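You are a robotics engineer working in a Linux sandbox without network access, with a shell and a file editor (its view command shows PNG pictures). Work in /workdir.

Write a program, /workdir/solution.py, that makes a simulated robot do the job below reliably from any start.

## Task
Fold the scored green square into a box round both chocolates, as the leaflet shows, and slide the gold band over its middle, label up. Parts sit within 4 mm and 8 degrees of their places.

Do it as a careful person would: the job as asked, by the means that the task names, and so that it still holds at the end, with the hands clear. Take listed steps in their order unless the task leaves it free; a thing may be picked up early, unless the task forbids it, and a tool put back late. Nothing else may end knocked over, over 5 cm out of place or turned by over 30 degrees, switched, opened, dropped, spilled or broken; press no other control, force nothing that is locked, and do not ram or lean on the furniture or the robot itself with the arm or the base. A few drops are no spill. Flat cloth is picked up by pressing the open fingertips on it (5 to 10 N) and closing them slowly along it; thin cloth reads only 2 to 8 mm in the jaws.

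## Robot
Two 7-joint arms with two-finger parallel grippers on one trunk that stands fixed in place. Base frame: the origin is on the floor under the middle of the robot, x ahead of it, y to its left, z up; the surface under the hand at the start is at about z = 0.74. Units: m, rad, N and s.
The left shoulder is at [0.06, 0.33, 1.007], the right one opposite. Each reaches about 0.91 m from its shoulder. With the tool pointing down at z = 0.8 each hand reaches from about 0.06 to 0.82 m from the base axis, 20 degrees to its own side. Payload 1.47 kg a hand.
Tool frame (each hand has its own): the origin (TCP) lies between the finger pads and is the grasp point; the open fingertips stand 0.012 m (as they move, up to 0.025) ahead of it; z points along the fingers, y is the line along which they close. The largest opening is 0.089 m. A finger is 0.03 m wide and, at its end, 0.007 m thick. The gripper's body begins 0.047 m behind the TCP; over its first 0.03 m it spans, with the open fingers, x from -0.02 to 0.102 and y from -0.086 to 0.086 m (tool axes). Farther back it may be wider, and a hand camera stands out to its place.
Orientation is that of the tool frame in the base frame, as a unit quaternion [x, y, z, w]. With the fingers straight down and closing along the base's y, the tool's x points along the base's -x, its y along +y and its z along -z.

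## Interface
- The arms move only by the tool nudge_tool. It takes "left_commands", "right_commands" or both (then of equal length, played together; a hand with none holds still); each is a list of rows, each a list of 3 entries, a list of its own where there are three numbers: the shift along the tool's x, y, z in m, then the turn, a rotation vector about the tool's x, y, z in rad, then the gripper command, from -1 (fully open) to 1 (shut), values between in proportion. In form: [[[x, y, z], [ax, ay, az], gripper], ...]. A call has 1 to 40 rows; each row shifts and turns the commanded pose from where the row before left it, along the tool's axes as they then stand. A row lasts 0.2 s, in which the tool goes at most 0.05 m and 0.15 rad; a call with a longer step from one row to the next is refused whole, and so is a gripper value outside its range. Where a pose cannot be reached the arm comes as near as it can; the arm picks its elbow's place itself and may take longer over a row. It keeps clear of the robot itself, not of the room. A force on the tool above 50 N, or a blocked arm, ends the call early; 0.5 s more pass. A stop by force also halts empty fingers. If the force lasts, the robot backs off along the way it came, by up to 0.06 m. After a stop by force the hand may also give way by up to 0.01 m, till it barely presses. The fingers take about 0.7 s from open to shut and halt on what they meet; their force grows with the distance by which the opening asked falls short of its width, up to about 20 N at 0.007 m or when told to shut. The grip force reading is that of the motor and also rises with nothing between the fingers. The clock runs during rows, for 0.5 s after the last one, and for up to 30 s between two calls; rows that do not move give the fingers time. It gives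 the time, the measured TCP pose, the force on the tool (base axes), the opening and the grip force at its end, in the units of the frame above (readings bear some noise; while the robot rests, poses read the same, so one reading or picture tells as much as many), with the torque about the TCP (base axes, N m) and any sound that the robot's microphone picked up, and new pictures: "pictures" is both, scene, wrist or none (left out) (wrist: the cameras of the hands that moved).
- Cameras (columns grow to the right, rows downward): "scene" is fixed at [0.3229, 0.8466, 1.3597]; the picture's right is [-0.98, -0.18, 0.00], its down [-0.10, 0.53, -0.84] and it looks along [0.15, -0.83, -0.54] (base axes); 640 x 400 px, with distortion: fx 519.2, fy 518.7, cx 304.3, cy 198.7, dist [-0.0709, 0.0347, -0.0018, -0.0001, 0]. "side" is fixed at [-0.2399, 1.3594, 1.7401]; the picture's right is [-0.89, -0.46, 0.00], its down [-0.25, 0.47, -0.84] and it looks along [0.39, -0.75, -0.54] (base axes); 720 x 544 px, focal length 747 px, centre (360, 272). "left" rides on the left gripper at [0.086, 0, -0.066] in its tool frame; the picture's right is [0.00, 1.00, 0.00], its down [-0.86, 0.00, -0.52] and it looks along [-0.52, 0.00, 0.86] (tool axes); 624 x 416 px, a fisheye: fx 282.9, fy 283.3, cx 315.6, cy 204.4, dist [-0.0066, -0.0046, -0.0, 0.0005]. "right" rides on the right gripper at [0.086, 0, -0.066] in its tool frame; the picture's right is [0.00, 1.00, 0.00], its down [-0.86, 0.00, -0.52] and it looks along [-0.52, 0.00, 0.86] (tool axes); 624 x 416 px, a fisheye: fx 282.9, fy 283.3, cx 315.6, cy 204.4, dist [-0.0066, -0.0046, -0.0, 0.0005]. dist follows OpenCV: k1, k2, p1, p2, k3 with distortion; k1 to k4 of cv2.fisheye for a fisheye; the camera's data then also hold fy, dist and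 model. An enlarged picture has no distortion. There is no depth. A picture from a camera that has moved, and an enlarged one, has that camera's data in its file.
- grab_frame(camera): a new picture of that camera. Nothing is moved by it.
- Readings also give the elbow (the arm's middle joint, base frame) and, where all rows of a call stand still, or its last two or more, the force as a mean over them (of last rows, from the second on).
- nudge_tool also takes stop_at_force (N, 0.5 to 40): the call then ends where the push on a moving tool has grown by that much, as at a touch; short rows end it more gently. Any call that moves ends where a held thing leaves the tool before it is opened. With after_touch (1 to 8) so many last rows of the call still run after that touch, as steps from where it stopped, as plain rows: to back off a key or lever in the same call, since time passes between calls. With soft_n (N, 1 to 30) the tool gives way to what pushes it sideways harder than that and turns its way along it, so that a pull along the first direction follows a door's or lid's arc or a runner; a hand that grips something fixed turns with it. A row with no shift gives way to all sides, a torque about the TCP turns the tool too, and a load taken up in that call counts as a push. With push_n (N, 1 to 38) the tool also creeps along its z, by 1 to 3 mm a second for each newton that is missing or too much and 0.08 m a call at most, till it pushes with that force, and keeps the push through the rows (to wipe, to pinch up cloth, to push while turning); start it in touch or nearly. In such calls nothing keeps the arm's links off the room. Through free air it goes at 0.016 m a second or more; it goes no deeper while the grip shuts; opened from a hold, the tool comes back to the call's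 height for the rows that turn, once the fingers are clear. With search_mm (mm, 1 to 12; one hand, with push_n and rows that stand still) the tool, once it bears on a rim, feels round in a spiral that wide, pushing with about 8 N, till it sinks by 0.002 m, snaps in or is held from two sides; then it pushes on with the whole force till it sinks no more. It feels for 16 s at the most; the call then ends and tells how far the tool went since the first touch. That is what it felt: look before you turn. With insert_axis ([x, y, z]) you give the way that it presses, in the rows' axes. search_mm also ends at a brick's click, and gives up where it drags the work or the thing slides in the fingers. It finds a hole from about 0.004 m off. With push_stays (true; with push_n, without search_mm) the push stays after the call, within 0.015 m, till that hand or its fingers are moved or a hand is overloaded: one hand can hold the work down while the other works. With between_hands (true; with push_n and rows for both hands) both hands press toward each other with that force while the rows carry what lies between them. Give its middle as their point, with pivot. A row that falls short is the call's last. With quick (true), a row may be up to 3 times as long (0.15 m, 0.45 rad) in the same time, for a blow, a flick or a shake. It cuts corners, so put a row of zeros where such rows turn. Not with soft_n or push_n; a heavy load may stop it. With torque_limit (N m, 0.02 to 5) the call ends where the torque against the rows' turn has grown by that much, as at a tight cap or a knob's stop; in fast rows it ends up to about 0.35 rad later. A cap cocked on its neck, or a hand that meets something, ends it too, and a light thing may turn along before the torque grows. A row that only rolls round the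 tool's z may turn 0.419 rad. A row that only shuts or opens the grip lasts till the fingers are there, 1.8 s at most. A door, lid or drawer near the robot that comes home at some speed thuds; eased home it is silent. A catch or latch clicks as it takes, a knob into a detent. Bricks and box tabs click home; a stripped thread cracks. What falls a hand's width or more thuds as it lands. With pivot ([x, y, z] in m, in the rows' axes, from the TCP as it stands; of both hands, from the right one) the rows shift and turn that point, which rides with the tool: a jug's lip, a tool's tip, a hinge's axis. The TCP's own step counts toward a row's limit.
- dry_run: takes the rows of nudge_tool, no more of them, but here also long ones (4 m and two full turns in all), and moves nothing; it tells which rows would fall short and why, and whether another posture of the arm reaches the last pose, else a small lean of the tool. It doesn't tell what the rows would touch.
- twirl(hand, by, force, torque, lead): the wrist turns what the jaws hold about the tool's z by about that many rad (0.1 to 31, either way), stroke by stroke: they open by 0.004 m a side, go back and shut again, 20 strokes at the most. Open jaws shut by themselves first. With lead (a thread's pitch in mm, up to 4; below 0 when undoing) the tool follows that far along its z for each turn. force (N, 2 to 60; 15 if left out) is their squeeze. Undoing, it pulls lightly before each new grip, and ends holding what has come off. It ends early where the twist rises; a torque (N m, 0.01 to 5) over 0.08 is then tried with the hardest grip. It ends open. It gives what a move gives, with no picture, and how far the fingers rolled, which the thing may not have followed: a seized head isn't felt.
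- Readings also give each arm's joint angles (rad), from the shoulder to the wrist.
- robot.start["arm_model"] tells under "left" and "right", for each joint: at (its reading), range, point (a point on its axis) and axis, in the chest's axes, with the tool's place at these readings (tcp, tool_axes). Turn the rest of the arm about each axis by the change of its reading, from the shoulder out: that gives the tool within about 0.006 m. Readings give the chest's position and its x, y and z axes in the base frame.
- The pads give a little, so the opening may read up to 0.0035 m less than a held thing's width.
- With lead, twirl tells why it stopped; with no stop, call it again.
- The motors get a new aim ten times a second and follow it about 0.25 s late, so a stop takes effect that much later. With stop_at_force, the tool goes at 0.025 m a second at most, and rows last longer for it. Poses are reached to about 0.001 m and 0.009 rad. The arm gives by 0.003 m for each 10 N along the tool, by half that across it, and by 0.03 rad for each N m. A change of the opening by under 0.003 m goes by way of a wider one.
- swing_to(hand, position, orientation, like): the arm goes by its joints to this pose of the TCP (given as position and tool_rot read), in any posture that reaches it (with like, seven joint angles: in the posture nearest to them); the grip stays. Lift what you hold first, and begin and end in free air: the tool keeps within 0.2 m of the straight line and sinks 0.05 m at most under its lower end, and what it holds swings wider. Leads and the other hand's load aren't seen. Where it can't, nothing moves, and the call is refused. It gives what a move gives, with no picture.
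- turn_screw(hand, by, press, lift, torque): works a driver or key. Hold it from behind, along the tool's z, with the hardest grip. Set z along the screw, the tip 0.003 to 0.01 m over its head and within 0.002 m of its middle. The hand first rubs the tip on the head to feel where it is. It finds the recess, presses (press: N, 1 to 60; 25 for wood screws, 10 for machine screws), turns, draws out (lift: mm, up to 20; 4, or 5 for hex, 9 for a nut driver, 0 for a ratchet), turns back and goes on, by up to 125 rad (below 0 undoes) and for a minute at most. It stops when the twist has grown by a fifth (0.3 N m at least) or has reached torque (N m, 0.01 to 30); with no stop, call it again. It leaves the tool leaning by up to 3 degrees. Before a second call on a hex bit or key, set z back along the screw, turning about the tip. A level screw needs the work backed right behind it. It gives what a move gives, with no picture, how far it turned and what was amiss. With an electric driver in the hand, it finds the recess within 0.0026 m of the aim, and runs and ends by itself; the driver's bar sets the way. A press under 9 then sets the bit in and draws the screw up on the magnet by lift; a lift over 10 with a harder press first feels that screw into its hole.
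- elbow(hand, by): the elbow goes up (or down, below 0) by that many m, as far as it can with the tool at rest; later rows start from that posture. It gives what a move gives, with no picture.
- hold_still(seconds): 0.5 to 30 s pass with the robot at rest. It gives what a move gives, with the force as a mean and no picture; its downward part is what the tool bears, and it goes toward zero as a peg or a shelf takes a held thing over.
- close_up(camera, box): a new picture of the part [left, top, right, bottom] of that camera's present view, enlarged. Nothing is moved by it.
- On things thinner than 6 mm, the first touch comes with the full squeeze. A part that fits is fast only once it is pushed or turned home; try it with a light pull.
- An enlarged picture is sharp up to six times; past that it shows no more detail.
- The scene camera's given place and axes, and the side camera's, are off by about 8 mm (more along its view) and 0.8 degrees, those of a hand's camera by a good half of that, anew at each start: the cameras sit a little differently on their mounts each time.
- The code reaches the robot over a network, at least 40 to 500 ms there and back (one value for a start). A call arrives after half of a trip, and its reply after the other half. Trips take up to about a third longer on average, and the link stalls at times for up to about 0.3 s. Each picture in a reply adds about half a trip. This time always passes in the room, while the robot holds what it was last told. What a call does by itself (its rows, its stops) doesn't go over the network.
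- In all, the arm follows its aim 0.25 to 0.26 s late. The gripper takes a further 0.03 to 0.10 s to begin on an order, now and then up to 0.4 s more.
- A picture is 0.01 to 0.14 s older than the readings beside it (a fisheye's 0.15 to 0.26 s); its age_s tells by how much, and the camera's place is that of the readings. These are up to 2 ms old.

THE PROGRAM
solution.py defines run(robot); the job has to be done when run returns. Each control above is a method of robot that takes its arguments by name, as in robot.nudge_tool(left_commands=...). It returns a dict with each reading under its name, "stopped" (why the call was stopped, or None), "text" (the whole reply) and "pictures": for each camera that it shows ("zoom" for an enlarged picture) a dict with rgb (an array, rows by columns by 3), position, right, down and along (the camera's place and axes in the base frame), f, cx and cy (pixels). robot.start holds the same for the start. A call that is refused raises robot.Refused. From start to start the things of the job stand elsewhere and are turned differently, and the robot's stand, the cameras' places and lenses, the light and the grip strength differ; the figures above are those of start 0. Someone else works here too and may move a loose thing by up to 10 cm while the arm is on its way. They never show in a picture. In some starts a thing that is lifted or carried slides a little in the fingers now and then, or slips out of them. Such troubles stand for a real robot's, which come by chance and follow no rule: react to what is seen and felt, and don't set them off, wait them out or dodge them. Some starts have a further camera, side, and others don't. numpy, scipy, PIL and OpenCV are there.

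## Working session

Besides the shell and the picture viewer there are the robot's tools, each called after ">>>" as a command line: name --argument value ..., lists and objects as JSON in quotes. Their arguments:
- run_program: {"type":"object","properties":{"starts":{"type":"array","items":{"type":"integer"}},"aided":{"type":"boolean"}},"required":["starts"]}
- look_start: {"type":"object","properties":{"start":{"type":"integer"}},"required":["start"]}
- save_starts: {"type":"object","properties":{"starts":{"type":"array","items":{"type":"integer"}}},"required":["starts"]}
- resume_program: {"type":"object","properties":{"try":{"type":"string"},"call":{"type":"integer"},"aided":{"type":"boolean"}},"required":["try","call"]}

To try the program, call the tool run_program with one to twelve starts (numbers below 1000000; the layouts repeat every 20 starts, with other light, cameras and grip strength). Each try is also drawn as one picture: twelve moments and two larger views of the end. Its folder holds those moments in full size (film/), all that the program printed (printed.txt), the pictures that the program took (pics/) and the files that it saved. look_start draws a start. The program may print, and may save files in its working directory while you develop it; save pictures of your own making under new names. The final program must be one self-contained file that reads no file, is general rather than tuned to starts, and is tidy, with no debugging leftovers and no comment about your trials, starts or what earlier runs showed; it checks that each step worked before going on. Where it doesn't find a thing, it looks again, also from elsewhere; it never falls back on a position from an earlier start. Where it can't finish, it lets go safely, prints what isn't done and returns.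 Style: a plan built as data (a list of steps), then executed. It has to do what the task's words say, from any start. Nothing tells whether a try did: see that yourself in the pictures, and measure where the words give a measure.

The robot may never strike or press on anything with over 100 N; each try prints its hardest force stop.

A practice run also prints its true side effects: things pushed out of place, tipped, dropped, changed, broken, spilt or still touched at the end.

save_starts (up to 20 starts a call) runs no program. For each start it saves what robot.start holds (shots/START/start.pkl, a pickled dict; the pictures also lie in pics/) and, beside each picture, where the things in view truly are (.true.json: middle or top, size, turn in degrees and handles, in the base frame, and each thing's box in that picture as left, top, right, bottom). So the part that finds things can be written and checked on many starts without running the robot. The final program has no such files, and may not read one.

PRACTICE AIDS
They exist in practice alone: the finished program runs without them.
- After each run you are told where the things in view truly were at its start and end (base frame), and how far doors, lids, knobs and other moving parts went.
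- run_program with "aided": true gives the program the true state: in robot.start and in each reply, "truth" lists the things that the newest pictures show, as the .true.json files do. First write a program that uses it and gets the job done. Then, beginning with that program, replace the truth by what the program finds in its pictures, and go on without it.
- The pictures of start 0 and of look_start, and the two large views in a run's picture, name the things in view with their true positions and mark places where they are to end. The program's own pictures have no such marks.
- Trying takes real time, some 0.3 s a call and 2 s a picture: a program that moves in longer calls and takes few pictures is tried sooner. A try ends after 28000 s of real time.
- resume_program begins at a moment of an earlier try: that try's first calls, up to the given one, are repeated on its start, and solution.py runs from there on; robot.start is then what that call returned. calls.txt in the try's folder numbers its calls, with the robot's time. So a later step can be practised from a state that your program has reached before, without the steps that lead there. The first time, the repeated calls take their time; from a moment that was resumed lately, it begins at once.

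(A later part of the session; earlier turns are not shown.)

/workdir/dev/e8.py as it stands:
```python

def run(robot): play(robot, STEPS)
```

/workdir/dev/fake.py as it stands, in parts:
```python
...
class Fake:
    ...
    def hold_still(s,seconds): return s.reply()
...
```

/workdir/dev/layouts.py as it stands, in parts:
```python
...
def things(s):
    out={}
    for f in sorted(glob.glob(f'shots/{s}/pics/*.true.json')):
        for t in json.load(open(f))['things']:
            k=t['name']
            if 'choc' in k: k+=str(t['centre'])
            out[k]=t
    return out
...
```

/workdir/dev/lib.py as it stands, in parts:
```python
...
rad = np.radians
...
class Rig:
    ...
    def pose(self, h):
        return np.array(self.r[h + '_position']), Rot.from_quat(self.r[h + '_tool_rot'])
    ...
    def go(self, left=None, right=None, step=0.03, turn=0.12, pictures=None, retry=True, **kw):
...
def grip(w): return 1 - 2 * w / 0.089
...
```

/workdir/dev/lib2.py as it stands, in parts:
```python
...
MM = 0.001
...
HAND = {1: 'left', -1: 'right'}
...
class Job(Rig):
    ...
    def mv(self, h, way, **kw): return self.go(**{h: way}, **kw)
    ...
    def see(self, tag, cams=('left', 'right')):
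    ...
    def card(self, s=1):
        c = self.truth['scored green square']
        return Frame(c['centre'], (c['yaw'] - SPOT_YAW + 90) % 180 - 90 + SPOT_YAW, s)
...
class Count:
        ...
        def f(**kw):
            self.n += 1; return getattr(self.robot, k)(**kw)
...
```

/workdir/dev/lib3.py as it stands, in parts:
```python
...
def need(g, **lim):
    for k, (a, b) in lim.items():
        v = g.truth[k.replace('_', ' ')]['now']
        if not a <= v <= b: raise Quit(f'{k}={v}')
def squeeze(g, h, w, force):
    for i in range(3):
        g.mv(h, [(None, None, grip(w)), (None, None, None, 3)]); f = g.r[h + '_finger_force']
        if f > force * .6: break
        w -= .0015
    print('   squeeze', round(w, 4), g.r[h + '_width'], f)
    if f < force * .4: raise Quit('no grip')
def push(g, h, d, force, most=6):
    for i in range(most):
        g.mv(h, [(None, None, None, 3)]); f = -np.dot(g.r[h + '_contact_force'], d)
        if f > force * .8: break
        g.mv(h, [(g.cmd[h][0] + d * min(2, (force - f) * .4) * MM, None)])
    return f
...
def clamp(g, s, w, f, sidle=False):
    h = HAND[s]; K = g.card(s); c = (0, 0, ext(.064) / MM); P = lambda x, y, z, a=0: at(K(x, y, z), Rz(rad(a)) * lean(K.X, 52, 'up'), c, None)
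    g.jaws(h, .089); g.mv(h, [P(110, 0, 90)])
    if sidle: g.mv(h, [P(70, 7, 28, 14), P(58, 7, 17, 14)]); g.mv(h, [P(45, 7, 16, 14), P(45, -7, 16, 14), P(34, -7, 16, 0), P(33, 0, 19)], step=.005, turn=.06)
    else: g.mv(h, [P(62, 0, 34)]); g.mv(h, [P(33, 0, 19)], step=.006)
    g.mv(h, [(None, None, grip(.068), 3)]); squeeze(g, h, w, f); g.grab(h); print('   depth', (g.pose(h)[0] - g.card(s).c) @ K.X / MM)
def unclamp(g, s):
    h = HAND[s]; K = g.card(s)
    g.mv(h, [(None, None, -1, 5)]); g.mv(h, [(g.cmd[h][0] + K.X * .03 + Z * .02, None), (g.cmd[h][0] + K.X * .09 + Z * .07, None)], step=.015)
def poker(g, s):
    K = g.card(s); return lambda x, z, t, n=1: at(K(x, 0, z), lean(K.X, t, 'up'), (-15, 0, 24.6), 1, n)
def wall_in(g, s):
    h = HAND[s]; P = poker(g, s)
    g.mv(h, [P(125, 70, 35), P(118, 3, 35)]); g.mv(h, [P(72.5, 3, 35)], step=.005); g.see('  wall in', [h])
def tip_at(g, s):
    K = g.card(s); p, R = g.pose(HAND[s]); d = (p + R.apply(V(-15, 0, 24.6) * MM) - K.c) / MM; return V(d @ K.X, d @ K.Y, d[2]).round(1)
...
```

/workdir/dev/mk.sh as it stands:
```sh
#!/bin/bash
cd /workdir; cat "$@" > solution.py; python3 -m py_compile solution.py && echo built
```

```bash
cd /workdir; cat > dev/lib5.py <<'EOF'

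def crease(g, s, out):
    h = HAND[s]; P = poker(g, s); X = g.card(s).X
    g.mv(h, [P(72, 17, 38), P(69, 30, 40), P(59, 34, 42)], step=.005)
    arc = [P(50 + 19 * np.cos(rad(a)), 27.2 + 19 * np.sin(rad(a)), 42) for a in (135, 150, 165, 180, 192)]
    g.mv(h, arc, step=.003); push(g, h, -Z, 2.); g.see('  point down', [h]); print(tip_at(g, s))
    g.mv(h, [(g.cmd[h][0] + X * out * MM, None)], step=.002); push(g, h, -Z, 2.); g.robot.hold_still(seconds=6); g.see('  overfolded', [h]); print(tip_at(g, s))
    return lambda: (g.mv(h, [P(27, 45, 42), P(35, 65, 42)], step=.006), g.mv(h, [P(110, 90, 45)]))
def s_end1(g):
    h = 'left'; P = poker(g, -1); g.mv('right', [P(60, 80, 54), P(27, 30, 54), P(26, 21, 54)]); push(g, 'right', -Z, 5)
    wall_in(g, 1); away = crease(g, 1, 5.5)
    p = g.cmd[h][0]; X = g.card(1).X
    g.mv(h, [(p + Z * .002, None), (p + Z * .002 - X * .011, None)], step=.002); g.see('  dragged', [h]); push(g, h, -Z, 4); g.see('  pressed', [h]); print(tip_at(g, 1))
    g.mv('right', [P(32, 40, 54), P(80, 85, 52)]); clamp(g, -1, .0615, 8, True); g.see('  clamp'); need(g, back_wall=(88, 94), front_wall=(88, 94))
    away()
def s_end2(g):
    h = 'right'; clamp(g, 1, .060, 12); unclamp(g, -1); g.see('  handed'); need(g, right_wall=(85, 99)); wall_in(g, -1)
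    crease(g, -1, 1)(); g.see('  creased', [h]); P = poker(g, -1); X = g.card(-1).X
    g.mv(h, [P(110, 7, 35)]); g.mv(h, [P(73, 7, 35)], step=.005); push(g, h, -X, 3); g.see('  butt', [h]); print(tip_at(g, -1))
    for i in range(3):
        p = g.cmd[h][0]; p0 = g.pose(h)[0]
        g.go(left=[(None, None, grip(.0633 + .0003 * i)), (None, None, None, 5), (None, None, grip(.060)), (None, None, None, 2)], right=[(None, None, None, 1), (p - X * .0035, None, None, 3)])
        print('   moved', (p0 - g.pose(h)[0]) @ X / MM); g.see('  shoved', [h])
        if g.truth['left wall']['now'] > 92: break
    g.mv(h, [P(110, 20, 35), P(110, 90, 45)]); g.see('  free', ['right']); need(g, left_wall=(85, 99))
STEPS = [(n, globals()['s_' + n]) for n, f in STEPS if n != 'tuck']
EOF
dev/mk.sh dev/lib.py dev/lib2.py dev/lib3.py dev/lib4.py dev/lib5.py dev/e8.py; tail -c 1500 runs/024_start9/printed.txt
```

```text
built
-1,-1,7]]
pt1            111 111 110 110 | 91  95 | 57  58 | 92  92 | 57  47 | [0.42,0.293,0.74] 102 t0 F[[0,-1,0],[0,1,0]]
== stage after call 278
   squeeze 0.067 0.0717 15.9
stage          111 111 110 110 | 91  95 | 57  58 | 92  92 | 56  47 | [0.42,0.293,0.74] 102 t0 F[[0,0,0],[0,0,0]]
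== band after call 293
   squeeze 0.066 0.0718 22.2
  x=56         111 111 110 110 | 91  95 | 57  58 | 92  92 | 56  47 | [0.42,0.294,0.742] 102 t0 F[[0,0,0],[0,0,1]]
  x=52         111 111 110 110 | 91  95 | 57  58 | 92  92 | 56  47 | [0.42,0.294,0.742] 102 t0 F[[0,0,-1],[1,-1,2]]
  x=48         111 111 110 110 | 91  95 | 57  58 | 92  92 | 59  47 | [0.42,0.294,0.742] 102 t0 F[[0,1,0],[0,-2,3]]
  x=44         111 111 110 110 | 91  95 | 57  63 | 92  92 | 66  47 | [0.42,0.294,0.742] 102 t0 F[[-1,2,-2],[1,-3,3]]
  x=40         111 110 110 110 | 91  95 | 57  64 | 92  92 | 68  50 | [0.421,0.296,0.742] 102 t0 F[[-1,4,-2],[0,-4,2]]
  x=35         110 109 110 108 | 91  95 | 57  66 | 92  92 | 70  56 | [0.421,0.299,0.742] 102 t0 F[[-1,6,-2],[0,-7,6]]
  x=20         109 110 109 110 | 91  95 | 57  82 | 92  92 | 86  81 | [0.42,0.294,0.742] 102 t0 F[[0,0,-1],[0,0,0]]
  x=0          109 110 109 110 | 91  95 | 57  83 | 92  92 | 88  84 | [0.42,0.294,0.742] 102 t0 F[[-1,0,-1],[0,0,4]]
  band on      109 110 109 110 | 91  95 | 57  82 | 92  92 | 87  82 | [0.42,0.294,0.742] 102 t0 F[[0,1,0],[1,0,0]]
band            90  90  90  90 | 92  96 | 57  82 | 91  91 | 87  83 | [0.42,0.294,0.742] 102 t0 F[[0,0,0],[0,0,-1]]
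```

>>> run_program --starts '[9]' --aided true

```text
start 9: the program ran to its end; ended at 508 s after 308 calls; force stops 0; side effects: none; picture: runs/026_start9/film.png
truly, at the start (base frame, m): scored green square middle [0.418, 0.191, 0.741], turned 173.0 degrees; gold paper band middle [0.534, 0.031, 0.758], turned 35.0 degrees; round chocolate middle [0.64, -0.218, 0.749], turned -166.0 degrees; round chocolate middle [0.608, -0.099, 0.749], turned -47.0 degrees; swap trimmings board middle [0.439, -0.156, 0.743], turned -89.0 degrees; scored green square back point middle [0.409, 0.118, 0.751], turned to 16.0 degrees (shut 90.0, open 0.0); scored green square left back tab middle [0.468, 0.146, 0.746], turned to 22.0 degrees (shut 90.0, open 0.0); scored green square back wall middle [0.413, 0.145, 0.743], turned to 9.0 degrees (shut 90.0, open 0.0); scored green square left point middle [0.498, 0.181, 0.749], turned to 16.0 degrees (shut 90.0, open 0.0); scored green square left wall middle [0.475, 0.184, 0.743], turned to 8.9 degrees (shut 90.0, open 0.0); scored green square left front tab middle [0.477, 0.223, 0.746], turned to 22.0 degrees (shut 90.0, open 0.0); scored green square right back tab middle [0.358, 0.159, 0.746], turned to 22.0 degrees (shut 90.0, open 0.0); scored green square front point middle [0.426, 0.263, 0.751], turned to 16.0 degrees (shut 86.0, open 0.0); scored green square front wall middle [0.423, 0.236, 0.743], turned to 9.0 degrees (shut 90.0, open 0.0); scored green square right wall middle [0.36, 0.197, 0.743], turned to 8.9 degrees (shut 90.0, open 0.0); scored green square right point middle [0.337, 0.2, 0.749], turned to 16.0 degrees (shut 90.0, open 0.0)
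truly, at the end (base frame, m): scored green square middle [0.422, 0.294, 0.742], turned 103.0 degrees; gold paper band middle [0.421, 0.292, 0.758], turned -78.0 degrees; round chocolate middle [0.427, 0.275, 0.751], turned -102.0 degrees; round chocolate middle [0.418, 0.316, 0.751], turned -88.0 degrees; scored green square left point middle [0.429, 0.264, 0.768], turned to 81.6 degrees (shut 90.0, open 0.0); scored green square left wall middle [0.432, 0.252, 0.755], turned to 95.9 degrees (shut 90.0, open 0.0); scored green square left back tab middle [0.401, 0.253, 0.752], turned to 90.1 degrees (shut 90.0, open 0.0); scored green square left front tab middle [0.46, 0.267, 0.752], turned to 90.2 degrees (shut 90.0, open 0.0); scored green square back point middle [0.406, 0.29, 0.77], turned to 87.4 degrees (shut 90.0, open 0.0); scored green square front point middle [0.438, 0.298, 0.771], turned to 82.8 degrees (shut 86.0, open 0.0); scored green square right point middle [0.414, 0.328, 0.772], turned to 65.5 degrees (shut 90.0, open 0.0); scored green square right wall middle [0.412, 0.338, 0.755], turned to 89.1 degrees (shut 90.0, open 0.0); scored green square back wall middle [0.391, 0.287, 0.755], turned to 91.1 degrees (shut 90.0, open 0.0); scored green square front wall middle [0.453, 0.301, 0.755], turned to 91.1 degrees (shut 90.0, open 0.0); scored green square right back tab middle [0.384, 0.322, 0.753], turned to 90.3 degrees (shut 90.0, open 0.0); scored green square right front tab middle [0.443, 0.336, 0.753], turned to 90.4 degrees (shut 90.0, open 0.0)
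truly, parts that move: scored green square back point turns from 90 (shut) to 0 (open) degrees: 16 at the start, -12.8 to 92.5 on the way, 87.4 at the end; scored green square left back tab turns from 90 (shut) to 0 (open) degrees: 22 at the start, 22 to 144.6 on the way, 90.1 at the end; scored green square back wall turns from 90 (shut) to 0 (open) degrees: 9 at the start, 1.7 to 134.7 on the way, 91.1 at the end; scored green square left point turns from 90 (shut) to 0 (open) degrees: 16 at the start, 16 to 110.7 on the way, 81.6 at the end; scored green square left wall turns from 90 (shut) to 0 (open) degrees: 8.9 at the start, 3.8 to 96.2 on the way, 95.9 at the end; scored green square left front tab turns from 90 (shut) to 0 (open) degrees: 22 at the start, 22 to 144.4 on the way, 90.2 at the end; scored green square right back tab turns from 90 (shut) to 0 (open) degrees: 22 at the start, 22 to 145.1 on the way, 90.3 at the end; scored green square front point turns from 86 (shut) to 0 (open) degrees: 16 at the start, -11.1 to 88.8 on the way, 82.8 at the end
,0,0],[0,0,1]]
== end2 after call 207
   squeeze 0.06 0.0649 16.2
   depth 49.97290809130601
  handed       116 120  91  91 | 95  38 | 66  18 | 92  92 | -0  -0 | [0.421,0.292,0.74] 102 t0 F[[0,1,0],[-1,0,-1]]
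  wall in      116 120  94  95 | 95  81 | 66  18 | 92  92 | -0  -0 | [0.421,0.292,0.74] 102 t0 F[[0,1,0],[0,-1,0]]
  point down   115 117  97  98 | 95  84 | 66 109 | 92  92 | -0  -0 | [0.421,0.292,0.74] 102 t0 F[[0,0,-1],[0,0,3]]
[32.3 -0.3 22.9]
  overfolded   115 117  95  96 | 95  82 | 66 111 | 92  92 | -0  -0 | [0.421,0.292,0.74] 102 t0 F[[0,-1,0],[-1,1,3]]
[33.1 -0.3 23.1]
  creased      115 117  95  95 | 95  82 | 66  65 | 92  92 | -0  -0 | [0.421,0.292,0.74] 102 t0 F[[2,-2,1],[0,0,0]]
  butt         114 114 102 102 | 95  87 | 66  65 | 92  92 | -0  -0 | [0.421,0.292,0.741] 102 t0 F[[-1,2,0],[2,-2,0]]
[70.6 -0.5  6.1]
   moved 3.3049106734131524
  shoved        91  93  90  90 | 91  96 | 66  65 | 91  91 | -0   1 | [0.421,0.293,0.741] 102 t0 F[[0,2,0],[1,-3,0]]
  free          97 100  97  99 | 90  96 | 66  65 | 91  91 | -0   1 | [0.421,0.291,0.741] 102 t0 F[[0,0,0],[-1,0,0]]
end2           101 105 101 105 | 90  96 | 66  65 | 91  91 | -0   1 | [0.421,0.291,0.741] 102 t0 F[[0,0,0],[-1,0,0]]
== pt1 after call 250
  half         112 113 111 112 | 89  96 | 66  71 | 92  92 | 75  56 | [0.421,0.292,0.74] 102 t0 F[[1,-1,0],[0,0,2]]
  down         112 112 111 111 | 89  96 | 66  88 | 92  92 | 92  89 | [0.421,0.292,0.74] 102 t0 F[[1,1,0],[0,0,7]]
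pt1            112 111 111 111 | 89  96 | 66  65 | 92  92 | 58  48 | [0.421,0.291,0.74] 102 t0 F[[0,0,0],[0,0,0]]
== stage after call 271
   squeeze 0.067 0.0717 16.8
stage          112 111 111 111 | 89  96 | 66  65 | 92  92 | 57  47 | [0.421,0.291,0.74] 102 t0 F[[0,0,0],[0,0,-1]]
== band after call 286
   squeeze 0.066 0.0717 21.9
  x=52         112 111 111 111 | 89  96 | 66  65 | 92  92 | 56  47 | [0.421,0.293,0.743] 102 t0 F[[0,0,0],[1,-1,3]]
  x=42         112 111 111 111 | 89  96 | 66  65 | 92  92 | 68  50 | [0.421,0.294,0.742] 102 t1 F[[-1,3,-1],[1,-4,4]]
  x=35         111 111 110 110 | 89  96 | 66  66 | 92  92 | 70  56 | [0.423,0.297,0.742] 103 t1 F[[-2,6,-1],[1,-7,2]]
  x=0          111 116 110 116 | 89  96 | 66  83 | 92  92 | 88  84 | [0.422,0.294,0.743] 104 t2 F[[0,0,-2],[0,-1,2]]
  band on      111 116 110 116 | 89  96 | 66  82 | 92  92 | 87  82 | [0.422,0.294,0.742] 104 t2 F[[0,0,-1],[0,0,0]]
band            90  90  90  90 | 89  96 | 66  82 | 91  91 | 87  83 | [0.422,0.294,0.742] 103 t0 F[[-1,0,1],[0,0,1]]
```

```bash
cd /workdir; python3 - <<'EOF'
s=open('dev/lib5.py').read()
a=s.index('def s_end2'); 
s=s[:a]+'''def s_end2(g):
    h = 'right'; clamp(g, 1, .0624, 6); unclamp(g, -1); g.see('  handed'); need(g, right_wall=(85, 99)); wall_in(g, -1)
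    crease(g, -1, 1)(); g.see('  creased', [h]); P = poker(g, -1); X = g.card(-1).X
    g.mv(h, [P(110, 7, 35)]); g.mv(h, [P(73, 7, 35)], step=.005); push(g, h, -X, 3); g.see('  butt', [h]); print(tip_at(g, -1))
    for i in range(8):
        g.mv(h, [(g.cmd[h][0] - X * .001, None), (None, None, None, 3)]); g.see(f'  shove {tip_at(g, -1)[0]}', [h])
        if g.truth['left wall']['now'] > 95 or np.dot(g.r[h + '_contact_force'], X) > 13: break
    squeeze(g, 'left', .0593, 12)
    g.mv(h, [P(110, 20, 35), P(110, 90, 45)]); g.see('  free', ['right']); need(g, left_wall=(85, 99))
def s_ease(g):
    P = {s: poker(g, s) for s in (1, -1)}; X = g.card(1).X
    g.go(**{HAND[s]: [P[s](70, 80, 42), P[s](38, 45, 42)] for s in P}); g.go(**{HAND[s]: [P[s](38, 28.5, 42)] for s in P}, step=.004)
    for i in range(6):
        g.go(**{HAND[s]: [(None, None, None, 3)] for s in P}); f = {s: g.r[HAND[s] + '_contact_force'][2] for s in P}
        if min(f.values()) > 1.8: break
        g.go(**{HAND[s]: [(g.cmd[HAND[s]][0] - Z * np.clip((2.5 - f[s]) * .4, 0, 1) * MM, None)] for s in P})
    g.see('  on'); print(tip_at(g, 1), tip_at(g, -1))
    g.go(**{HAND[s]: [(g.cmd[HAND[s]][0] + X * s * .0015, None), (None, None, None, 3)] for s in P}); g.see('  out'); print(tip_at(g, 1), tip_at(g, -1))
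    g.go(**{HAND[s]: [(g.cmd[HAND[s]][0] + Z * .012, None)] for s in P}, step=.003); g.go(**{HAND[s]: [P[s](110, 90, 45)] for s in P}); g.see('  eased'); g.robot.hold_still(seconds=20)
STEPS = [(n, globals()['s_' + n]) for n, f in STEPS if n != 'tuck'] + [('ease', s_ease)]
'''
open('dev/lib5.py','w').write(s)
EOF
dev/mk.sh dev/lib.py dev/lib2.py dev/lib3.py dev/lib4.py dev/lib5.py dev/e8.py; grep -A22 '== end1' runs/026_start9/printed.txt | cut -c1-130
```

```text
built
== end1 after call 168
  wall in       83  83  81  78 | 79  39 | 18  18 | 71  72 | -1  -1 | [0.422,0.292,0.74] 102 t0 F[[0,0,-2],[-1,-2,5]]
  point down    88  88  81  78 | 95  39 | 98  18 | 70  70 | -1  -1 | [0.422,0.292,0.74] 102 t0 F[[-1,1,4],[0,0,3]]
[32.5  0.4 24.5]
  overfolded    83  83  81  78 | 81  39 |112  18 | 70  70 | -1  -1 | [0.422,0.292,0.74] 102 t0 F[[-1,0,8],[0,-1,4]]
[38.6  0.1 24.2]
  dragged       88  88  81  78 | 96  39 | 93  18 | 70  70 | -1  -1 | [0.422,0.292,0.74] 102 t0 F[[0,-1,0],[0,0,5]]
  pressed       88  88  81  78 | 96  39 | 97  18 | 70  70 | -1  -1 | [0.422,0.292,0.74] 102 t0 F[[-2,0,4],[1,-1,3]]
[26.4  0.8 23.2]
   squeeze 0.0615 0.0645 9.7
   depth 49.68560489642137
  clamp        102 105  90  90 | 96  38 | 97  18 | 91  91 | -0  -0 | [0.422,0.292,0.74] 102 t0 F[[0,1,3],[1,0,0]]
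end1           105 110  90  91 | 96  38 | 66  18 | 91  92 | -0  -0 | [0.422,0.292,0.74] 102 t0 F[[0,0,0],[0,0,1]]
== end2 after call 207
   squeeze 0.06 0.0649 16.2
   depth 49.97290809130601
  handed       116 120  91  91 | 95  38 | 66  18 | 92  92 | -0  -0 | [0.421,0.292,0.74] 102 t0 F[[0,1,0],[-1,0,-1]]
  wall in      116 120  94  95 | 95  81 | 66  18 | 92  92 | -0  -0 | [0.421,0.292,0.74] 102 t0 F[[0,1,0],[0,-1,0]]
  point down   115 117  97  98 | 95  84 | 66 109 | 92  92 | -0  -0 | [0.421,0.292,0.74] 102 t0 F[[0,0,-1],[0,0,3]]
[32.3 -0.3 22.9]
  overfolded   115 117  95  96 | 95  82 | 66 111 | 92  92 | -0  -0 | [0.421,0.292,0.74] 102 t0 F[[0,-1,0],[-1,1,3]]
[33.1 -0.3 23.1]
  creased      115 117  95  95 | 95  82 | 66  65 | 92  92 | -0  -0 | [0.421,0.292,0.74] 102 t0 F[[2,-2,1],[0,0,0]]
```

>>> run_program --starts '[9]' --aided true

```text
start 9: the program ran to its end; ended at 562 s after 353 calls; force stops 0; side effects: none; picture: runs/027_start9/film.png
truly, at the start (base frame, m): scored green square middle [0.418, 0.191, 0.741], turned 173.0 degrees; gold paper band middle [0.534, 0.031, 0.758], turned 35.0 degrees; round chocolate middle [0.64, -0.218, 0.749], turned -166.0 degrees; round chocolate middle [0.608, -0.099, 0.749], turned -47.0 degrees; swap trimmings board middle [0.439, -0.156, 0.743], turned -89.0 degrees; scored green square back point middle [0.409, 0.118, 0.751], turned to 16.0 degrees (shut 90.0, open 0.0); scored green square left back tab middle [0.468, 0.146, 0.746], turned to 22.0 degrees (shut 90.0, open 0.0); scored green square back wall middle [0.413, 0.145, 0.743], turned to 9.0 degrees (shut 90.0, open 0.0); scored green square left point middle [0.498, 0.181, 0.749], turned to 16.0 degrees (shut 90.0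, open 0.0); scored green square left wall middle [0.475, 0.184, 0.743], turned to 8.9 degrees (shut 90.0, open 0.0); scored green square left front tab middle [0.477, 0.223, 0.746], turned to 22.0 degrees (shut 90.0, open 0.0); scored green square right back tab middle [0.358, 0.159, 0.746], turned to 22.0 degrees (shut 90.0, open 0.0); scored green square front point middle [0.426, 0.263, 0.751], turned to 16.0 degrees (shut 86.0, open 0.0); scored green square front wall middle [0.423, 0.236, 0.743], turned to 9.0 degrees (shut 90.0, open 0.0); scored green square right wall middle [0.36, 0.197, 0.743], turned to 8.9 degrees (shut 90.0, open 0.0); scored green square right point middle [0.337, 0.2, 0.749], turned to 16.0 degrees (shut 90.0, open 0.0)
truly, at the end (base frame, m): scored green square middle [0.423, 0.292, 0.742], turned 104.0 degrees; gold paper band middle [0.421, 0.291, 0.758], turned -78.0 degrees; round chocolate middle [0.429, 0.277, 0.751], turned -93.0 degrees; round chocolate middle [0.418, 0.315, 0.751], turned -87.0 degrees; scored green square right point middle [0.415, 0.325, 0.768], turned to 88.4 degrees (shut 90.0, open 0.0); scored green square left point middle [0.431, 0.261, 0.768], turned to 84.2 degrees (shut 90.0, open 0.0); scored green square right wall middle [0.412, 0.336, 0.755], turned to 89.3 degrees (shut 90.0, open 0.0); scored green square left wall middle [0.433, 0.249, 0.755], turned to 93.4 degrees (shut 90.0, open 0.0); scored green square right front tab middle [0.444, 0.335, 0.753], turned to 89.7 degrees (shut 90.0, open 0.0); scored green square right back tab middle [0.385, 0.32, 0.753], turned to 89.7 degrees (shut 90.0, open 0.0); scored green square left front tab middle [0.461, 0.265, 0.752], turned to 89.7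 degrees (shut 90.0, open 0.0); scored green square left back tab middle [0.402, 0.25, 0.752], turned to 89.7 degrees (shut 90.0, open 0.0); scored green square front point middle [0.439, 0.296, 0.771], turned to 82.9 degrees (shut 86.0, open 0.0); scored green square back point middle [0.407, 0.288, 0.77], turned to 87.5 degrees (shut 90.0, open 0.0); scored green square front wall middle [0.454, 0.3, 0.755], turned to 91.0 degrees (shut 90.0, open 0.0); scored green square back wall middle [0.392, 0.285, 0.755], turned to 91.0 degrees (shut 90.0, open 0.0)
truly, parts that move: scored green square back point turns from 90 (shut) to 0 (open) degrees: 16 at the start, -8.1 to 92.7 on the way, 87.5 at the end; scored green square left back tab turns from 90 (shut) to 0 (open) degrees: 22 at the start, 22 to 145.1 on the way, 89.7 at the end; scored green square back wall turns from 90 (shut) to 0 (open) degrees: 9 at the start, 4.3 to 135.2 on the way, 91 at the end; scored green square left point turns from 90 (shut) to 0 (open) degrees: 16 at the start, 16 to 110 on the way, 84.2 at the end; scored green square left wall turns from 90 (shut) to 0 (open) degrees: 8.9 at the start, 4.6 to 96.3 on the way, 93.4 at the end; scored green square left front tab turns from 90 (shut) to 0 (open) degrees: 22 at the start, 22 to 142.2 on the way, 89.7 at the end; scored green square right back tab turns from 90 (shut) to 0 (open) degrees: 22 at the start, 22 to 145.2 on the way, 89.7 at the end; scored green square front point turns from 86 (shut) to 0 (open) degrees: 16 at the start, -2.9 to 88.8 on the way, 82.9 at the end
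02 t0 F[[-1,3,0],[2,-3,0]]
[70.2 -0.8  7. ]
  shove 69.6    99  95  99  95 | 94  91 | 65  65 | 91  91 |  0   6 | [0.421,0.292,0.74] 102 t0 F[[0,2,0],[2,-2,2]]
  shove 69.6    99  94  99  94 | 94  92 | 65  65 | 91  91 |  0   6 | [0.421,0.292,0.74] 102 t0 F[[-1,3,0],[1,-2,1]]
  shove 67.3    99  91  99  91 | 94  96 | 65  65 | 91  91 |  0   6 | [0.421,0.292,0.74] 102 t0 F[[0,3,0],[0,-3,2]]
   squeeze 0.0593 0.0649 16.7
  free         113  99 113  98 | 94  96 | 65  65 | 92  91 |  1   6 | [0.421,0.291,0.741] 102 t0 F[[-1,0,1],[0,0,0]]
end2           113 102 113 102 | 94  96 | 65  65 | 92  91 |  1   6 | [0.421,0.291,0.741] 102 t0 F[[-1,0,1],[0,0,0]]
== pt1 after call 270
  half         114 113 113 113 | 94  96 | 68  65 | 92  92 | 68  52 | [0.421,0.291,0.74] 102 t0 F[[-2,0,1],[1,-1,3]]
  down         113 112 113 112 | 94  96 | 90  88 | 92  92 | 93  89 | [0.421,0.291,0.74] 102 t0 F[[-1,2,-1],[-1,-2,7]]
pt1            113 112 113 112 | 94  96 | 65  65 | 92  92 | 58  48 | [0.421,0.291,0.74] 102 t0 F[[0,-1,0],[0,-1,0]]
== stage after call 293
   squeeze 0.067 0.0715 16.3
stage          113 112 113 112 | 94  96 | 65  65 | 92  92 | 57  47 | [0.421,0.291,0.74] 102 t0 F[[0,-1,0],[0,-1,0]]
== band after call 308
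   squeeze 0.066 0.0716 21.8
  x=52         113 112 113 112 | 94  96 | 65  65 | 92  92 | 57  47 | [0.421,0.291,0.742] 102 t0 F[[0,1,0],[-1,0,-1]]
  x=42         113 112 113 112 | 94  96 | 67  65 | 92  92 | 68  53 | [0.422,0.293,0.742] 102 t0 F[[0,4,0],[2,-4,1]]
  x=35         112 111 112 111 | 94  96 | 68  66 | 92  92 | 70  56 | [0.424,0.296,0.742] 103 t0 F[[-2,8,-2],[2,-9,4]]
  x=0          113 116 112 116 | 94  96 | 85  83 | 92  92 | 88  85 | [0.422,0.292,0.744] 104 t2 F[[0,0,-1],[-1,0,2]]
  band on      113 116 112 116 | 94  96 | 84  82 | 92  92 | 87  82 | [0.423,0.292,0.742] 104 t2 F[[0,0,0],[0,0,-1]]
band            90  90  90  90 | 94  96 | 84  82 | 91  91 | 87  83 | [0.423,0.292,0.742] 104 t0 F[[0,0,-1],[0,-1,0]]
== ease after call 330
  on            90  90  90  90 | 94  96 | 99  97 | 91  91 | 87  83 | [0.423,0.292,0.741] 104 t0 F[[-1,1,2],[0,0,2]]
[38.4  1.  26.3] [37.2  0.1 26.4]
  out           90  90  90  90 | 89  93 |104 100 | 91  91 | 88  83 | [0.423,0.292,0.741] 104 t0 F[[0,-1,1],[-1,0,1]]
[40.5  0.5 26.6] [38.3 -0.  26.4]
  eased         90  90  90  90 | 89  93 | 88  84 | 91  91 | 88  83 | [0.423,0.292,0.742] 104 t0 F[[0,0,0],[1,0,1]]
ease            90  90  90  90 | 89  93 | 88  84 | 91  91 | 88  83 | [0.423,0.292,0.742] 104 t0 F[[0,0,0],[1,0,1]]
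```

```bash
cd /workdir; grep -A24 '== end2' runs/027_start9/printed.txt | cut -c1-135
```

```text
== end2 after call 213
   squeeze 0.0624 0.0644 5.1
   depth 51.18212646501466
  handed       110 107  91  90 | 94  38 | 65  18 | 92  92 |  0   6 | [0.421,0.291,0.74] 102 t0 F[[0,0,0],[-1,0,0]]
  wall in      110 109  94  93 | 94  81 | 65  18 | 92  92 |  0   6 | [0.421,0.291,0.741] 102 t0 F[[0,0,1],[0,0,0]]
  point down   110 109  97  96 | 95  85 | 65 108 | 92  92 |  0   6 | [0.421,0.291,0.74] 102 t0 F[[0,0,0],[0,1,3]]
[32.3 -1.4 23.1]
  overfolded   110 109  95  94 | 95  83 | 65 110 | 92  92 |  0   6 | [0.421,0.291,0.74] 102 t0 F[[1,0,0],[0,1,3]]
[33.1 -1.4 23.1]
  creased      110 109  94  94 | 95  82 | 65  65 | 92  92 |  0   6 | [0.421,0.291,0.741] 102 t0 F[[-1,0,-1],[-2,0,0]]
  butt         105 102 101  99 | 95  88 | 65  65 | 91  91 |  0   6 | [0.421,0.291,0.741] 102 t0 F[[-1,3,0],[2,-3,0]]
[70.2 -0.8  7. ]
  shove 69.6    99  95  99  95 | 94  91 | 65  65 | 91  91 |  0   6 | [0.421,0.292,0.74] 102 t0 F[[0,2,0],[2,-2,2]]
  shove 69.6    99  94  99  94 | 94  92 | 65  65 | 91  91 |  0   6 | [0.421,0.292,0.74] 102 t0 F[[-1,3,0],[1,-2,1]]
  shove 67.3    99  91  99  91 | 94  96 | 65  65 | 91  91 |  0   6 | [0.421,0.292,0.74] 102 t0 F[[0,3,0],[0,-3,2]]
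   squeeze 0.0593 0.0649 16.7
  free         113  99 113  98 | 94  96 | 65  65 | 92  91 |  1   6 | [0.421,0.291,0.741] 102 t0 F[[-1,0,1],[0,0,0]]
end2           113 102 113 102 | 94  96 | 65  65 | 92  91 |  1   6 | [0.421,0.291,0.741] 102 t0 F[[-1,0,1],[0,0,0]]
== pt1 after call 270
  half         114 113 113 113 | 94  96 | 68  65 | 92  92 | 68  52 | [0.421,0.291,0.74] 102 t0 F[[-2,0,1],[1,-1,3]]
  down         113 112 113 112 | 94  96 | 90  88 | 92  92 | 93  89 | [0.421,0.291,0.74] 102 t0 F[[-1,2,-1],[-1,-2,7]]
pt1            113 112 113 112 | 94  96 | 65  65 | 92  92 | 58  48 | [0.421,0.291,0.74] 102 t0 F[[0,-1,0],[0,-1,0]]
== stage after call 293
   squeeze 0.067 0.0715 16.3
stage          113 112 113 112 | 94  96 | 65  65 | 92  92 | 57  47 | [0.421,0.291,0.74] 102 t0 F[[0,-1,0],[0,-1,0]]
```

View /workdir/runs/027_start9/film.png

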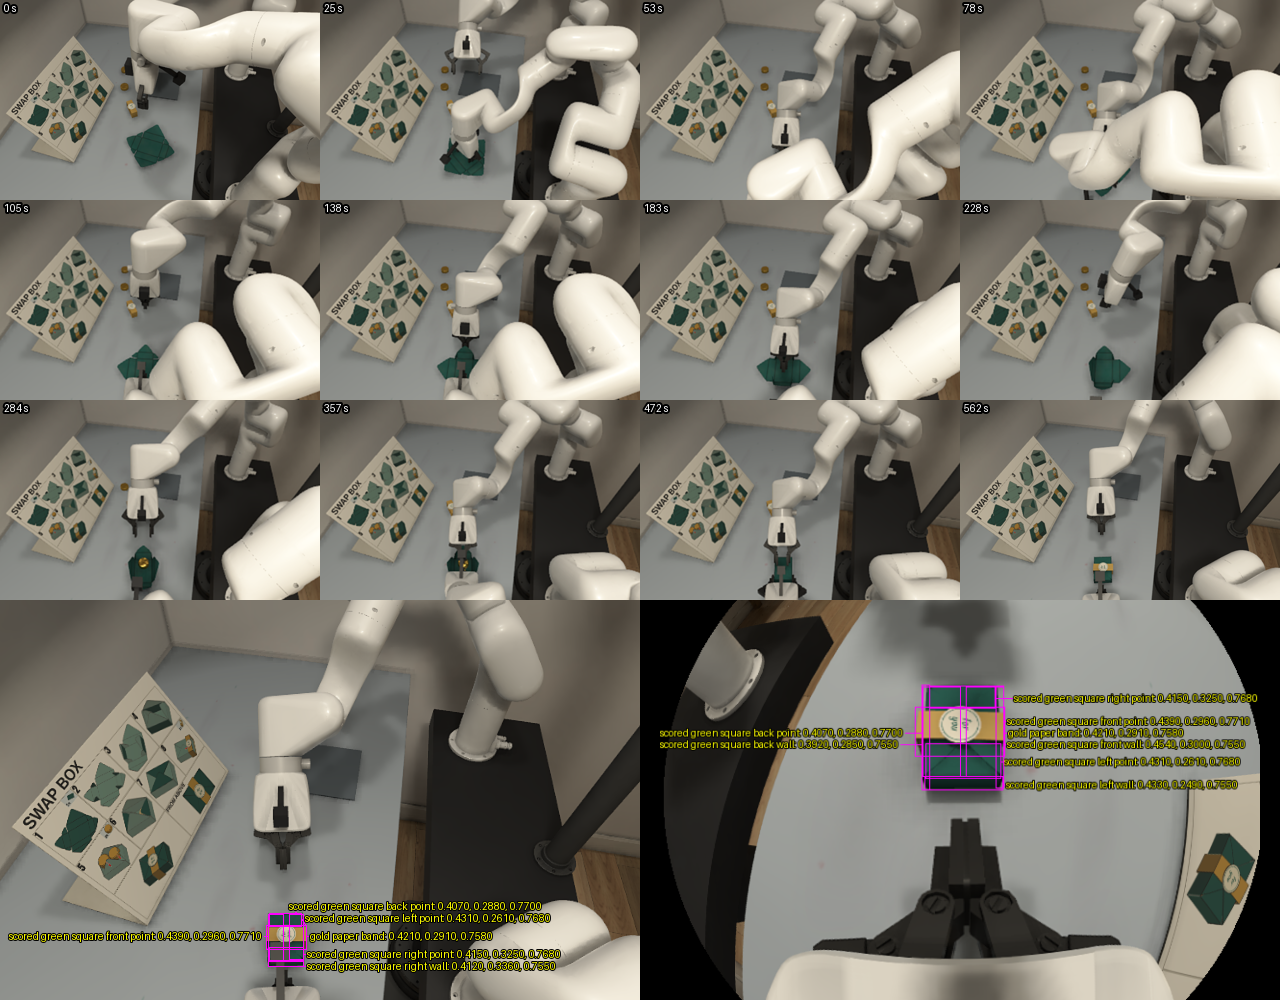

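```bash
cd /workdir; cat dev/mont.py; cat dev/layouts.py | head -40; python3 dev/mont.py 4 400 $(for s in 0 1 2 3 4 5 6 7 8 10 12 14; do echo shots/$s/pics/000_right.png; done); ls shots/0/pics; ls runs/027_start9/pics | head -20; cat runs/027_start9/pics/$(ls runs/027_start9/pics | grep json | head -3 | tail -1)
```

```text
import sys,glob
from PIL import Image, ImageDraw
def mont(fs,out,cols=4,w=480,rot=0):
    ims=[Image.open(f).convert('RGB') for f in fs]
    h=max(int(i.height*w/i.width) for i in ims)
    rows=(len(ims)+cols-1)//cols
    W=Image.new('RGB',(w*min(cols,len(ims)),h*rows))
    for k,(i,f) in enumerate(zip(ims,fs)):
        i=i.resize((w,int(i.height*w/i.width)),Image.LANCZOS).rotate(rot)
        d=ImageDraw.Draw(i); d.text((3,3),f.split('/')[-1][:-4],fill=(255,255,0))
        W.paste(i,((k%cols)*w,(k//cols)*h))
    W.save(out)
if __name__=='__main__':
    cols=int(sys.argv[1]); w=int(sys.argv[2])
    mont(sys.argv[3:],'/workdir/dev/m.png',cols,w)
import json,glob,numpy as np,cv2
def things(s):
    out={}
    for f in sorted(glob.glob(f'shots/{s}/pics/*.true.json')):
        for t in json.load(open(f))['things']:
            k=t['name']
            if 'choc' in k: k+=str(t['centre'])
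            out[k]=t
    return out
if __name__=='__main__':
    tiles=[]
    for s in range(20):
        T=things(s); im=np.full((300,480,3),255,np.uint8); S=500
        def px(x,y): return (int((0.52-y)*S),int((0.8-x)*S))
        for v in np.arange(-.4,.51,.1): cv2.line(im,px(.2,v),px(.8,v),(225,225,225) if abs(v)>.01 else (150,150,150))
        for v in np.arange(.2,.81,.1): cv2.line(im,px(v,-.44),px(v,.52),(225,225,225) if abs(v-.4)>.01 else (150,150,150))
        def poly(t,P,col):
            a=np.radians(t['yaw']);R=np.array([[np.cos(a),-np.sin(a)],[np.sin(a),np.cos(a)]])
            cv2.polylines(im,[np.array([px(*(R@p+t['centre'][:2])) for p in np.array(P)])],True,col,2)
        for k,t in T.items():
            if 'size' not in t: continue
            a,b=t['size'][0]/2,t['size'][1]/2
            if 'choc' in k: cv2.circle(im,px(*t['centre'][:2]),10,(0,100,200),2)
            else: poly(t,[(a,b),(-a,b),(-a,-b),(a,-b)],(0,160,0) if 'green' in k else (0,200,230) if 'band' in k else (90,90,90))
            if 'green' in k: poly(t,[(.1,0),(0,.1),(-.1,0),(0,-.1)],(0,160,0))
        cv2.putText(im,str(s),(5,20),0,.7,(0,0,0),2); cv2.rectangle(im,(0,0),(479,299),(0,0,0)); tiles.append(im)
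    cv2.imwrite('dev/m.png',np.vstack([np.hstack(tiles[i:i+4]) for i in range(0,20,4)]))
000_left.json
000_left.png
000_left.true.json
000_right.json
000_right.png
000_right.true.json
000_scene.json
000_scene.png
000_scene.true.json
000_side.json
000_side.png
000_side.true.json
000_left.json
000_left.png
000_right.json
000_right.png
000_scene.json
000_scene.png
000_side.json
000_side.png
002_left.json
002_left.png
003_right.json
003_right.png
006_left.json
006_left.png
019_left.json
019_left.png
028_left.json
028_left.png
043_left.json
043_left.png
{"position": [0.3353, 0.5865, 1.5254], "right": [-0.9812, -0.1929, 0.0], "down": [-0.1461, 0.743, -0.6531], "along": [0.126, -0.6408, -0.7573], "f": 433.2, "cx": 304.3, "cy": 198.7, "fy": 432.8, "dist": [-0.0709, 0.0347, -0.0018, -0.0001, 0], "model": "radial", "age_s": 0.092}
```

View /workdir/dev/m.png

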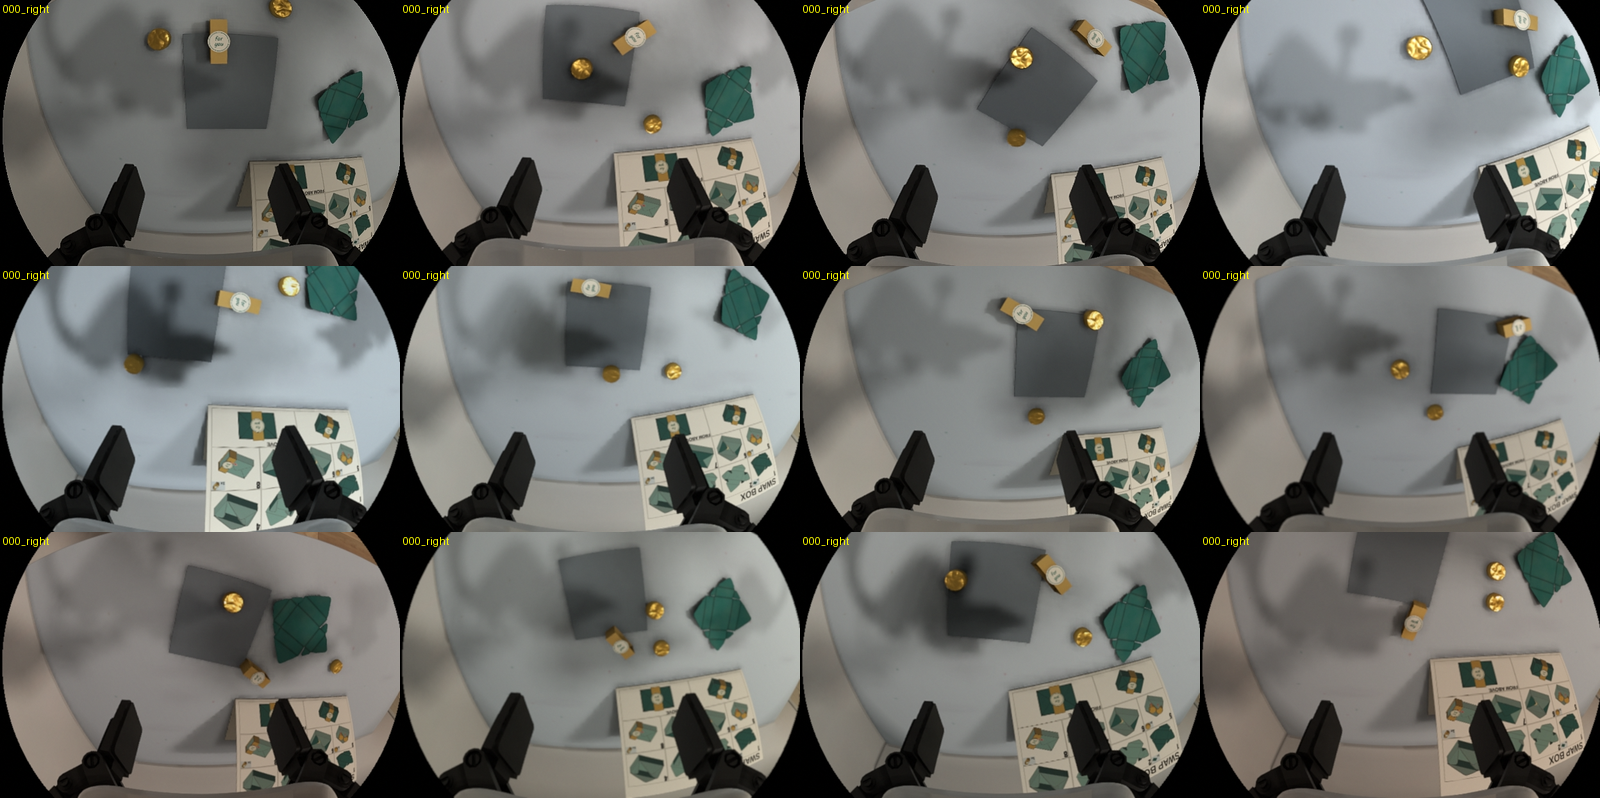

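```bash
cd /workdir; python3 dev/layouts.py; python3 - <<'EOF'
import json,pickle,numpy as np
print(json.load(open('shots/7/pics/000_right.true.json'))['things'][0])
import sys; sys.path.insert(0,'dev')
from layouts import things
for s in range(20):
    T=things(s); st=pickle.load(open(f'shots/{s}/start.pkl','rb'))
    c=T['scored green square']; b=T.get('gold paper band')
    print(s,'card',c['centre'],c['yaw'],c['tilt'],'band',b['centre'][2],b['tilt'],'choc',[(t['centre'][2],t['tilt']) for k,t in T.items() if 'choc' in k],'L',np.round(st['left_position'],2),'R',np.round(st['right_position'],2), [k for k in T if 'green' not in k and 'choc' not in k and 'band' not in k and 'board' not in k])
EOF
```

```text
{'name': 'scored green square', 'centre': [0.474, 0.137, 0.741], 'size': [0.09, 0.064, 0.001], 'yaw': -160.0, 'tilt': 0, 'foot_top_z': [0.74, 0.741], 'box': [492, 129, 529, 192]}
0 card [0.494, 0.251, 0.741] 82.0 0 band 0.764 0 choc [(0.749, 0), (0.749, 0)] L [0.53 0.3  1.  ] R [ 0.45 -0.09  1.  ] []
1 card [0.492, 0.241, 0.741] -19.0 0 band 0.764 0 choc [(0.755, 0), (0.749, 0)] L [0.39 0.31 1.07] R [ 0.46 -0.06  1.01] []
2 card [0.348, 0.141, 0.741] 67.0 0 band 0.758 0 choc [(0.755, 0), (0.753, 13)] L [0.42 0.19 1.01] R [ 0.43 -0.17  1.01] []
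3 card [0.459, 0.186, 0.741] 7.0 0 band 0.764 0 choc [(0.749, 0), (0.755, 0)] L [0.47 0.29 1.03] R [ 0.51 -0.17  0.98] []
4 card [0.31, 0.282, 0.741] 45.0 0 band 0.762 6 choc [(0.749, 0), (0.752, 10)] L [0.42 0.33 1.03] R [0.46 0.01 1.02] []
5 card [0.312, 0.187, 0.741] -146.0 0 band 0.764 0 choc [(0.753, 12), (0.749, 0)] L [0.37 0.14 1.08] R [ 0.43 -0.16  1.06] []
6 card [0.468, 0.176, 0.741] -175.0 0 band 0.764 0 choc [(0.749, 0), (0.755, 0)] L [0.44 0.25 1.01] R [ 0.42 -0.2   1.02] []
7 card [0.474, 0.137, 0.741] -160.0 0 band 0.764 0 choc [(0.749, 0), (0.749, 0)] L [0.42 0.2  1.06] R [ 0.42 -0.18  1.03] []
8 card [0.493, 0.22, 0.741] -122.0 0 band 0.761 5 choc [(0.755, 0), (0.749, 0)] L [0.49 0.41 0.99] R [ 0.46 -0.01  1.03] []
9 card [0.418, 0.191, 0.741] 173.0 0 band 0.758 0 choc [(0.749, 0), (0.749, 0)] L [0.43 0.16 1.03] R [ 0.44 -0.14  0.99] []
10 card [0.433, 0.111, 0.741] -177.0 0 band 0.762 7 choc [(0.749, 0), (0.752, 9)] L [0.44 0.14 1.05] R [ 0.42 -0.2   1.07] []
11 card [0.445, 0.076, 0.741] -134.0 0 band 0.758 0 choc [(0.749, 0), (0.755, 0)] L [0.39 0.06 1.08] R [ 0.45 -0.3   0.99] []
12 card [0.469, 0.272, 0.741] 178.0 0 band 0.763 7 choc [(0.755, 0), (0.749, 0)] L [0.36 0.29 1.08] R [ 0.46 -0.03  1.02] []
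13 card [0.463, 0.179, 0.741] 149.0 0 band 0.764 0 choc [(0.755, 0), (0.749, 0)] L [0.47 0.36 1.07] R [ 0.5  -0.11  1.  ] ['swap box leaflet']
14 card [0.368, 0.345, 0.741] 88.0 0 band 0.761 5 choc [(0.749, 0), (0.749, 0)] L [0.29 0.4  1.03] R [0.5  0.01 1.04] []
15 card [0.519, 0.09, 0.741] 100.0 0 band 0.762 8 choc [(0.749, 0), (0.755, 0)] L [0.45 0.11 1.  ] R [ 0.41 -0.21  1.06] []
16 card [0.475, 0.127, 0.741] -151.0 0 band 0.758 0 choc [(0.749, 0), (0.749, 0)] L [0.46 0.3  1.  ] R [ 0.44 -0.16  1.05] ['swap box leaflet']
17 card [0.362, 0.199, 0.741] 77.0 0 band 0.758 0 choc [(0.755, 0), (0.753, 14)] L [0.43 0.18 1.04] R [ 0.39 -0.24  1.08] []
18 card [0.4, 0.193, 0.741] 87.0 0 band 0.764 0 choc [(0.749, 0), (0.753, 12)] L [0.43 0.24 0.99] R [ 0.44 -0.15  1.01] []
19 card [0.411, 0.171, 0.741] 172.0 0 band 0.758 0 choc [(0.752, 10), (0.749, 0)] L [0.42 0.2  1.08] R [ 0.44 -0.14  1.06] []
```

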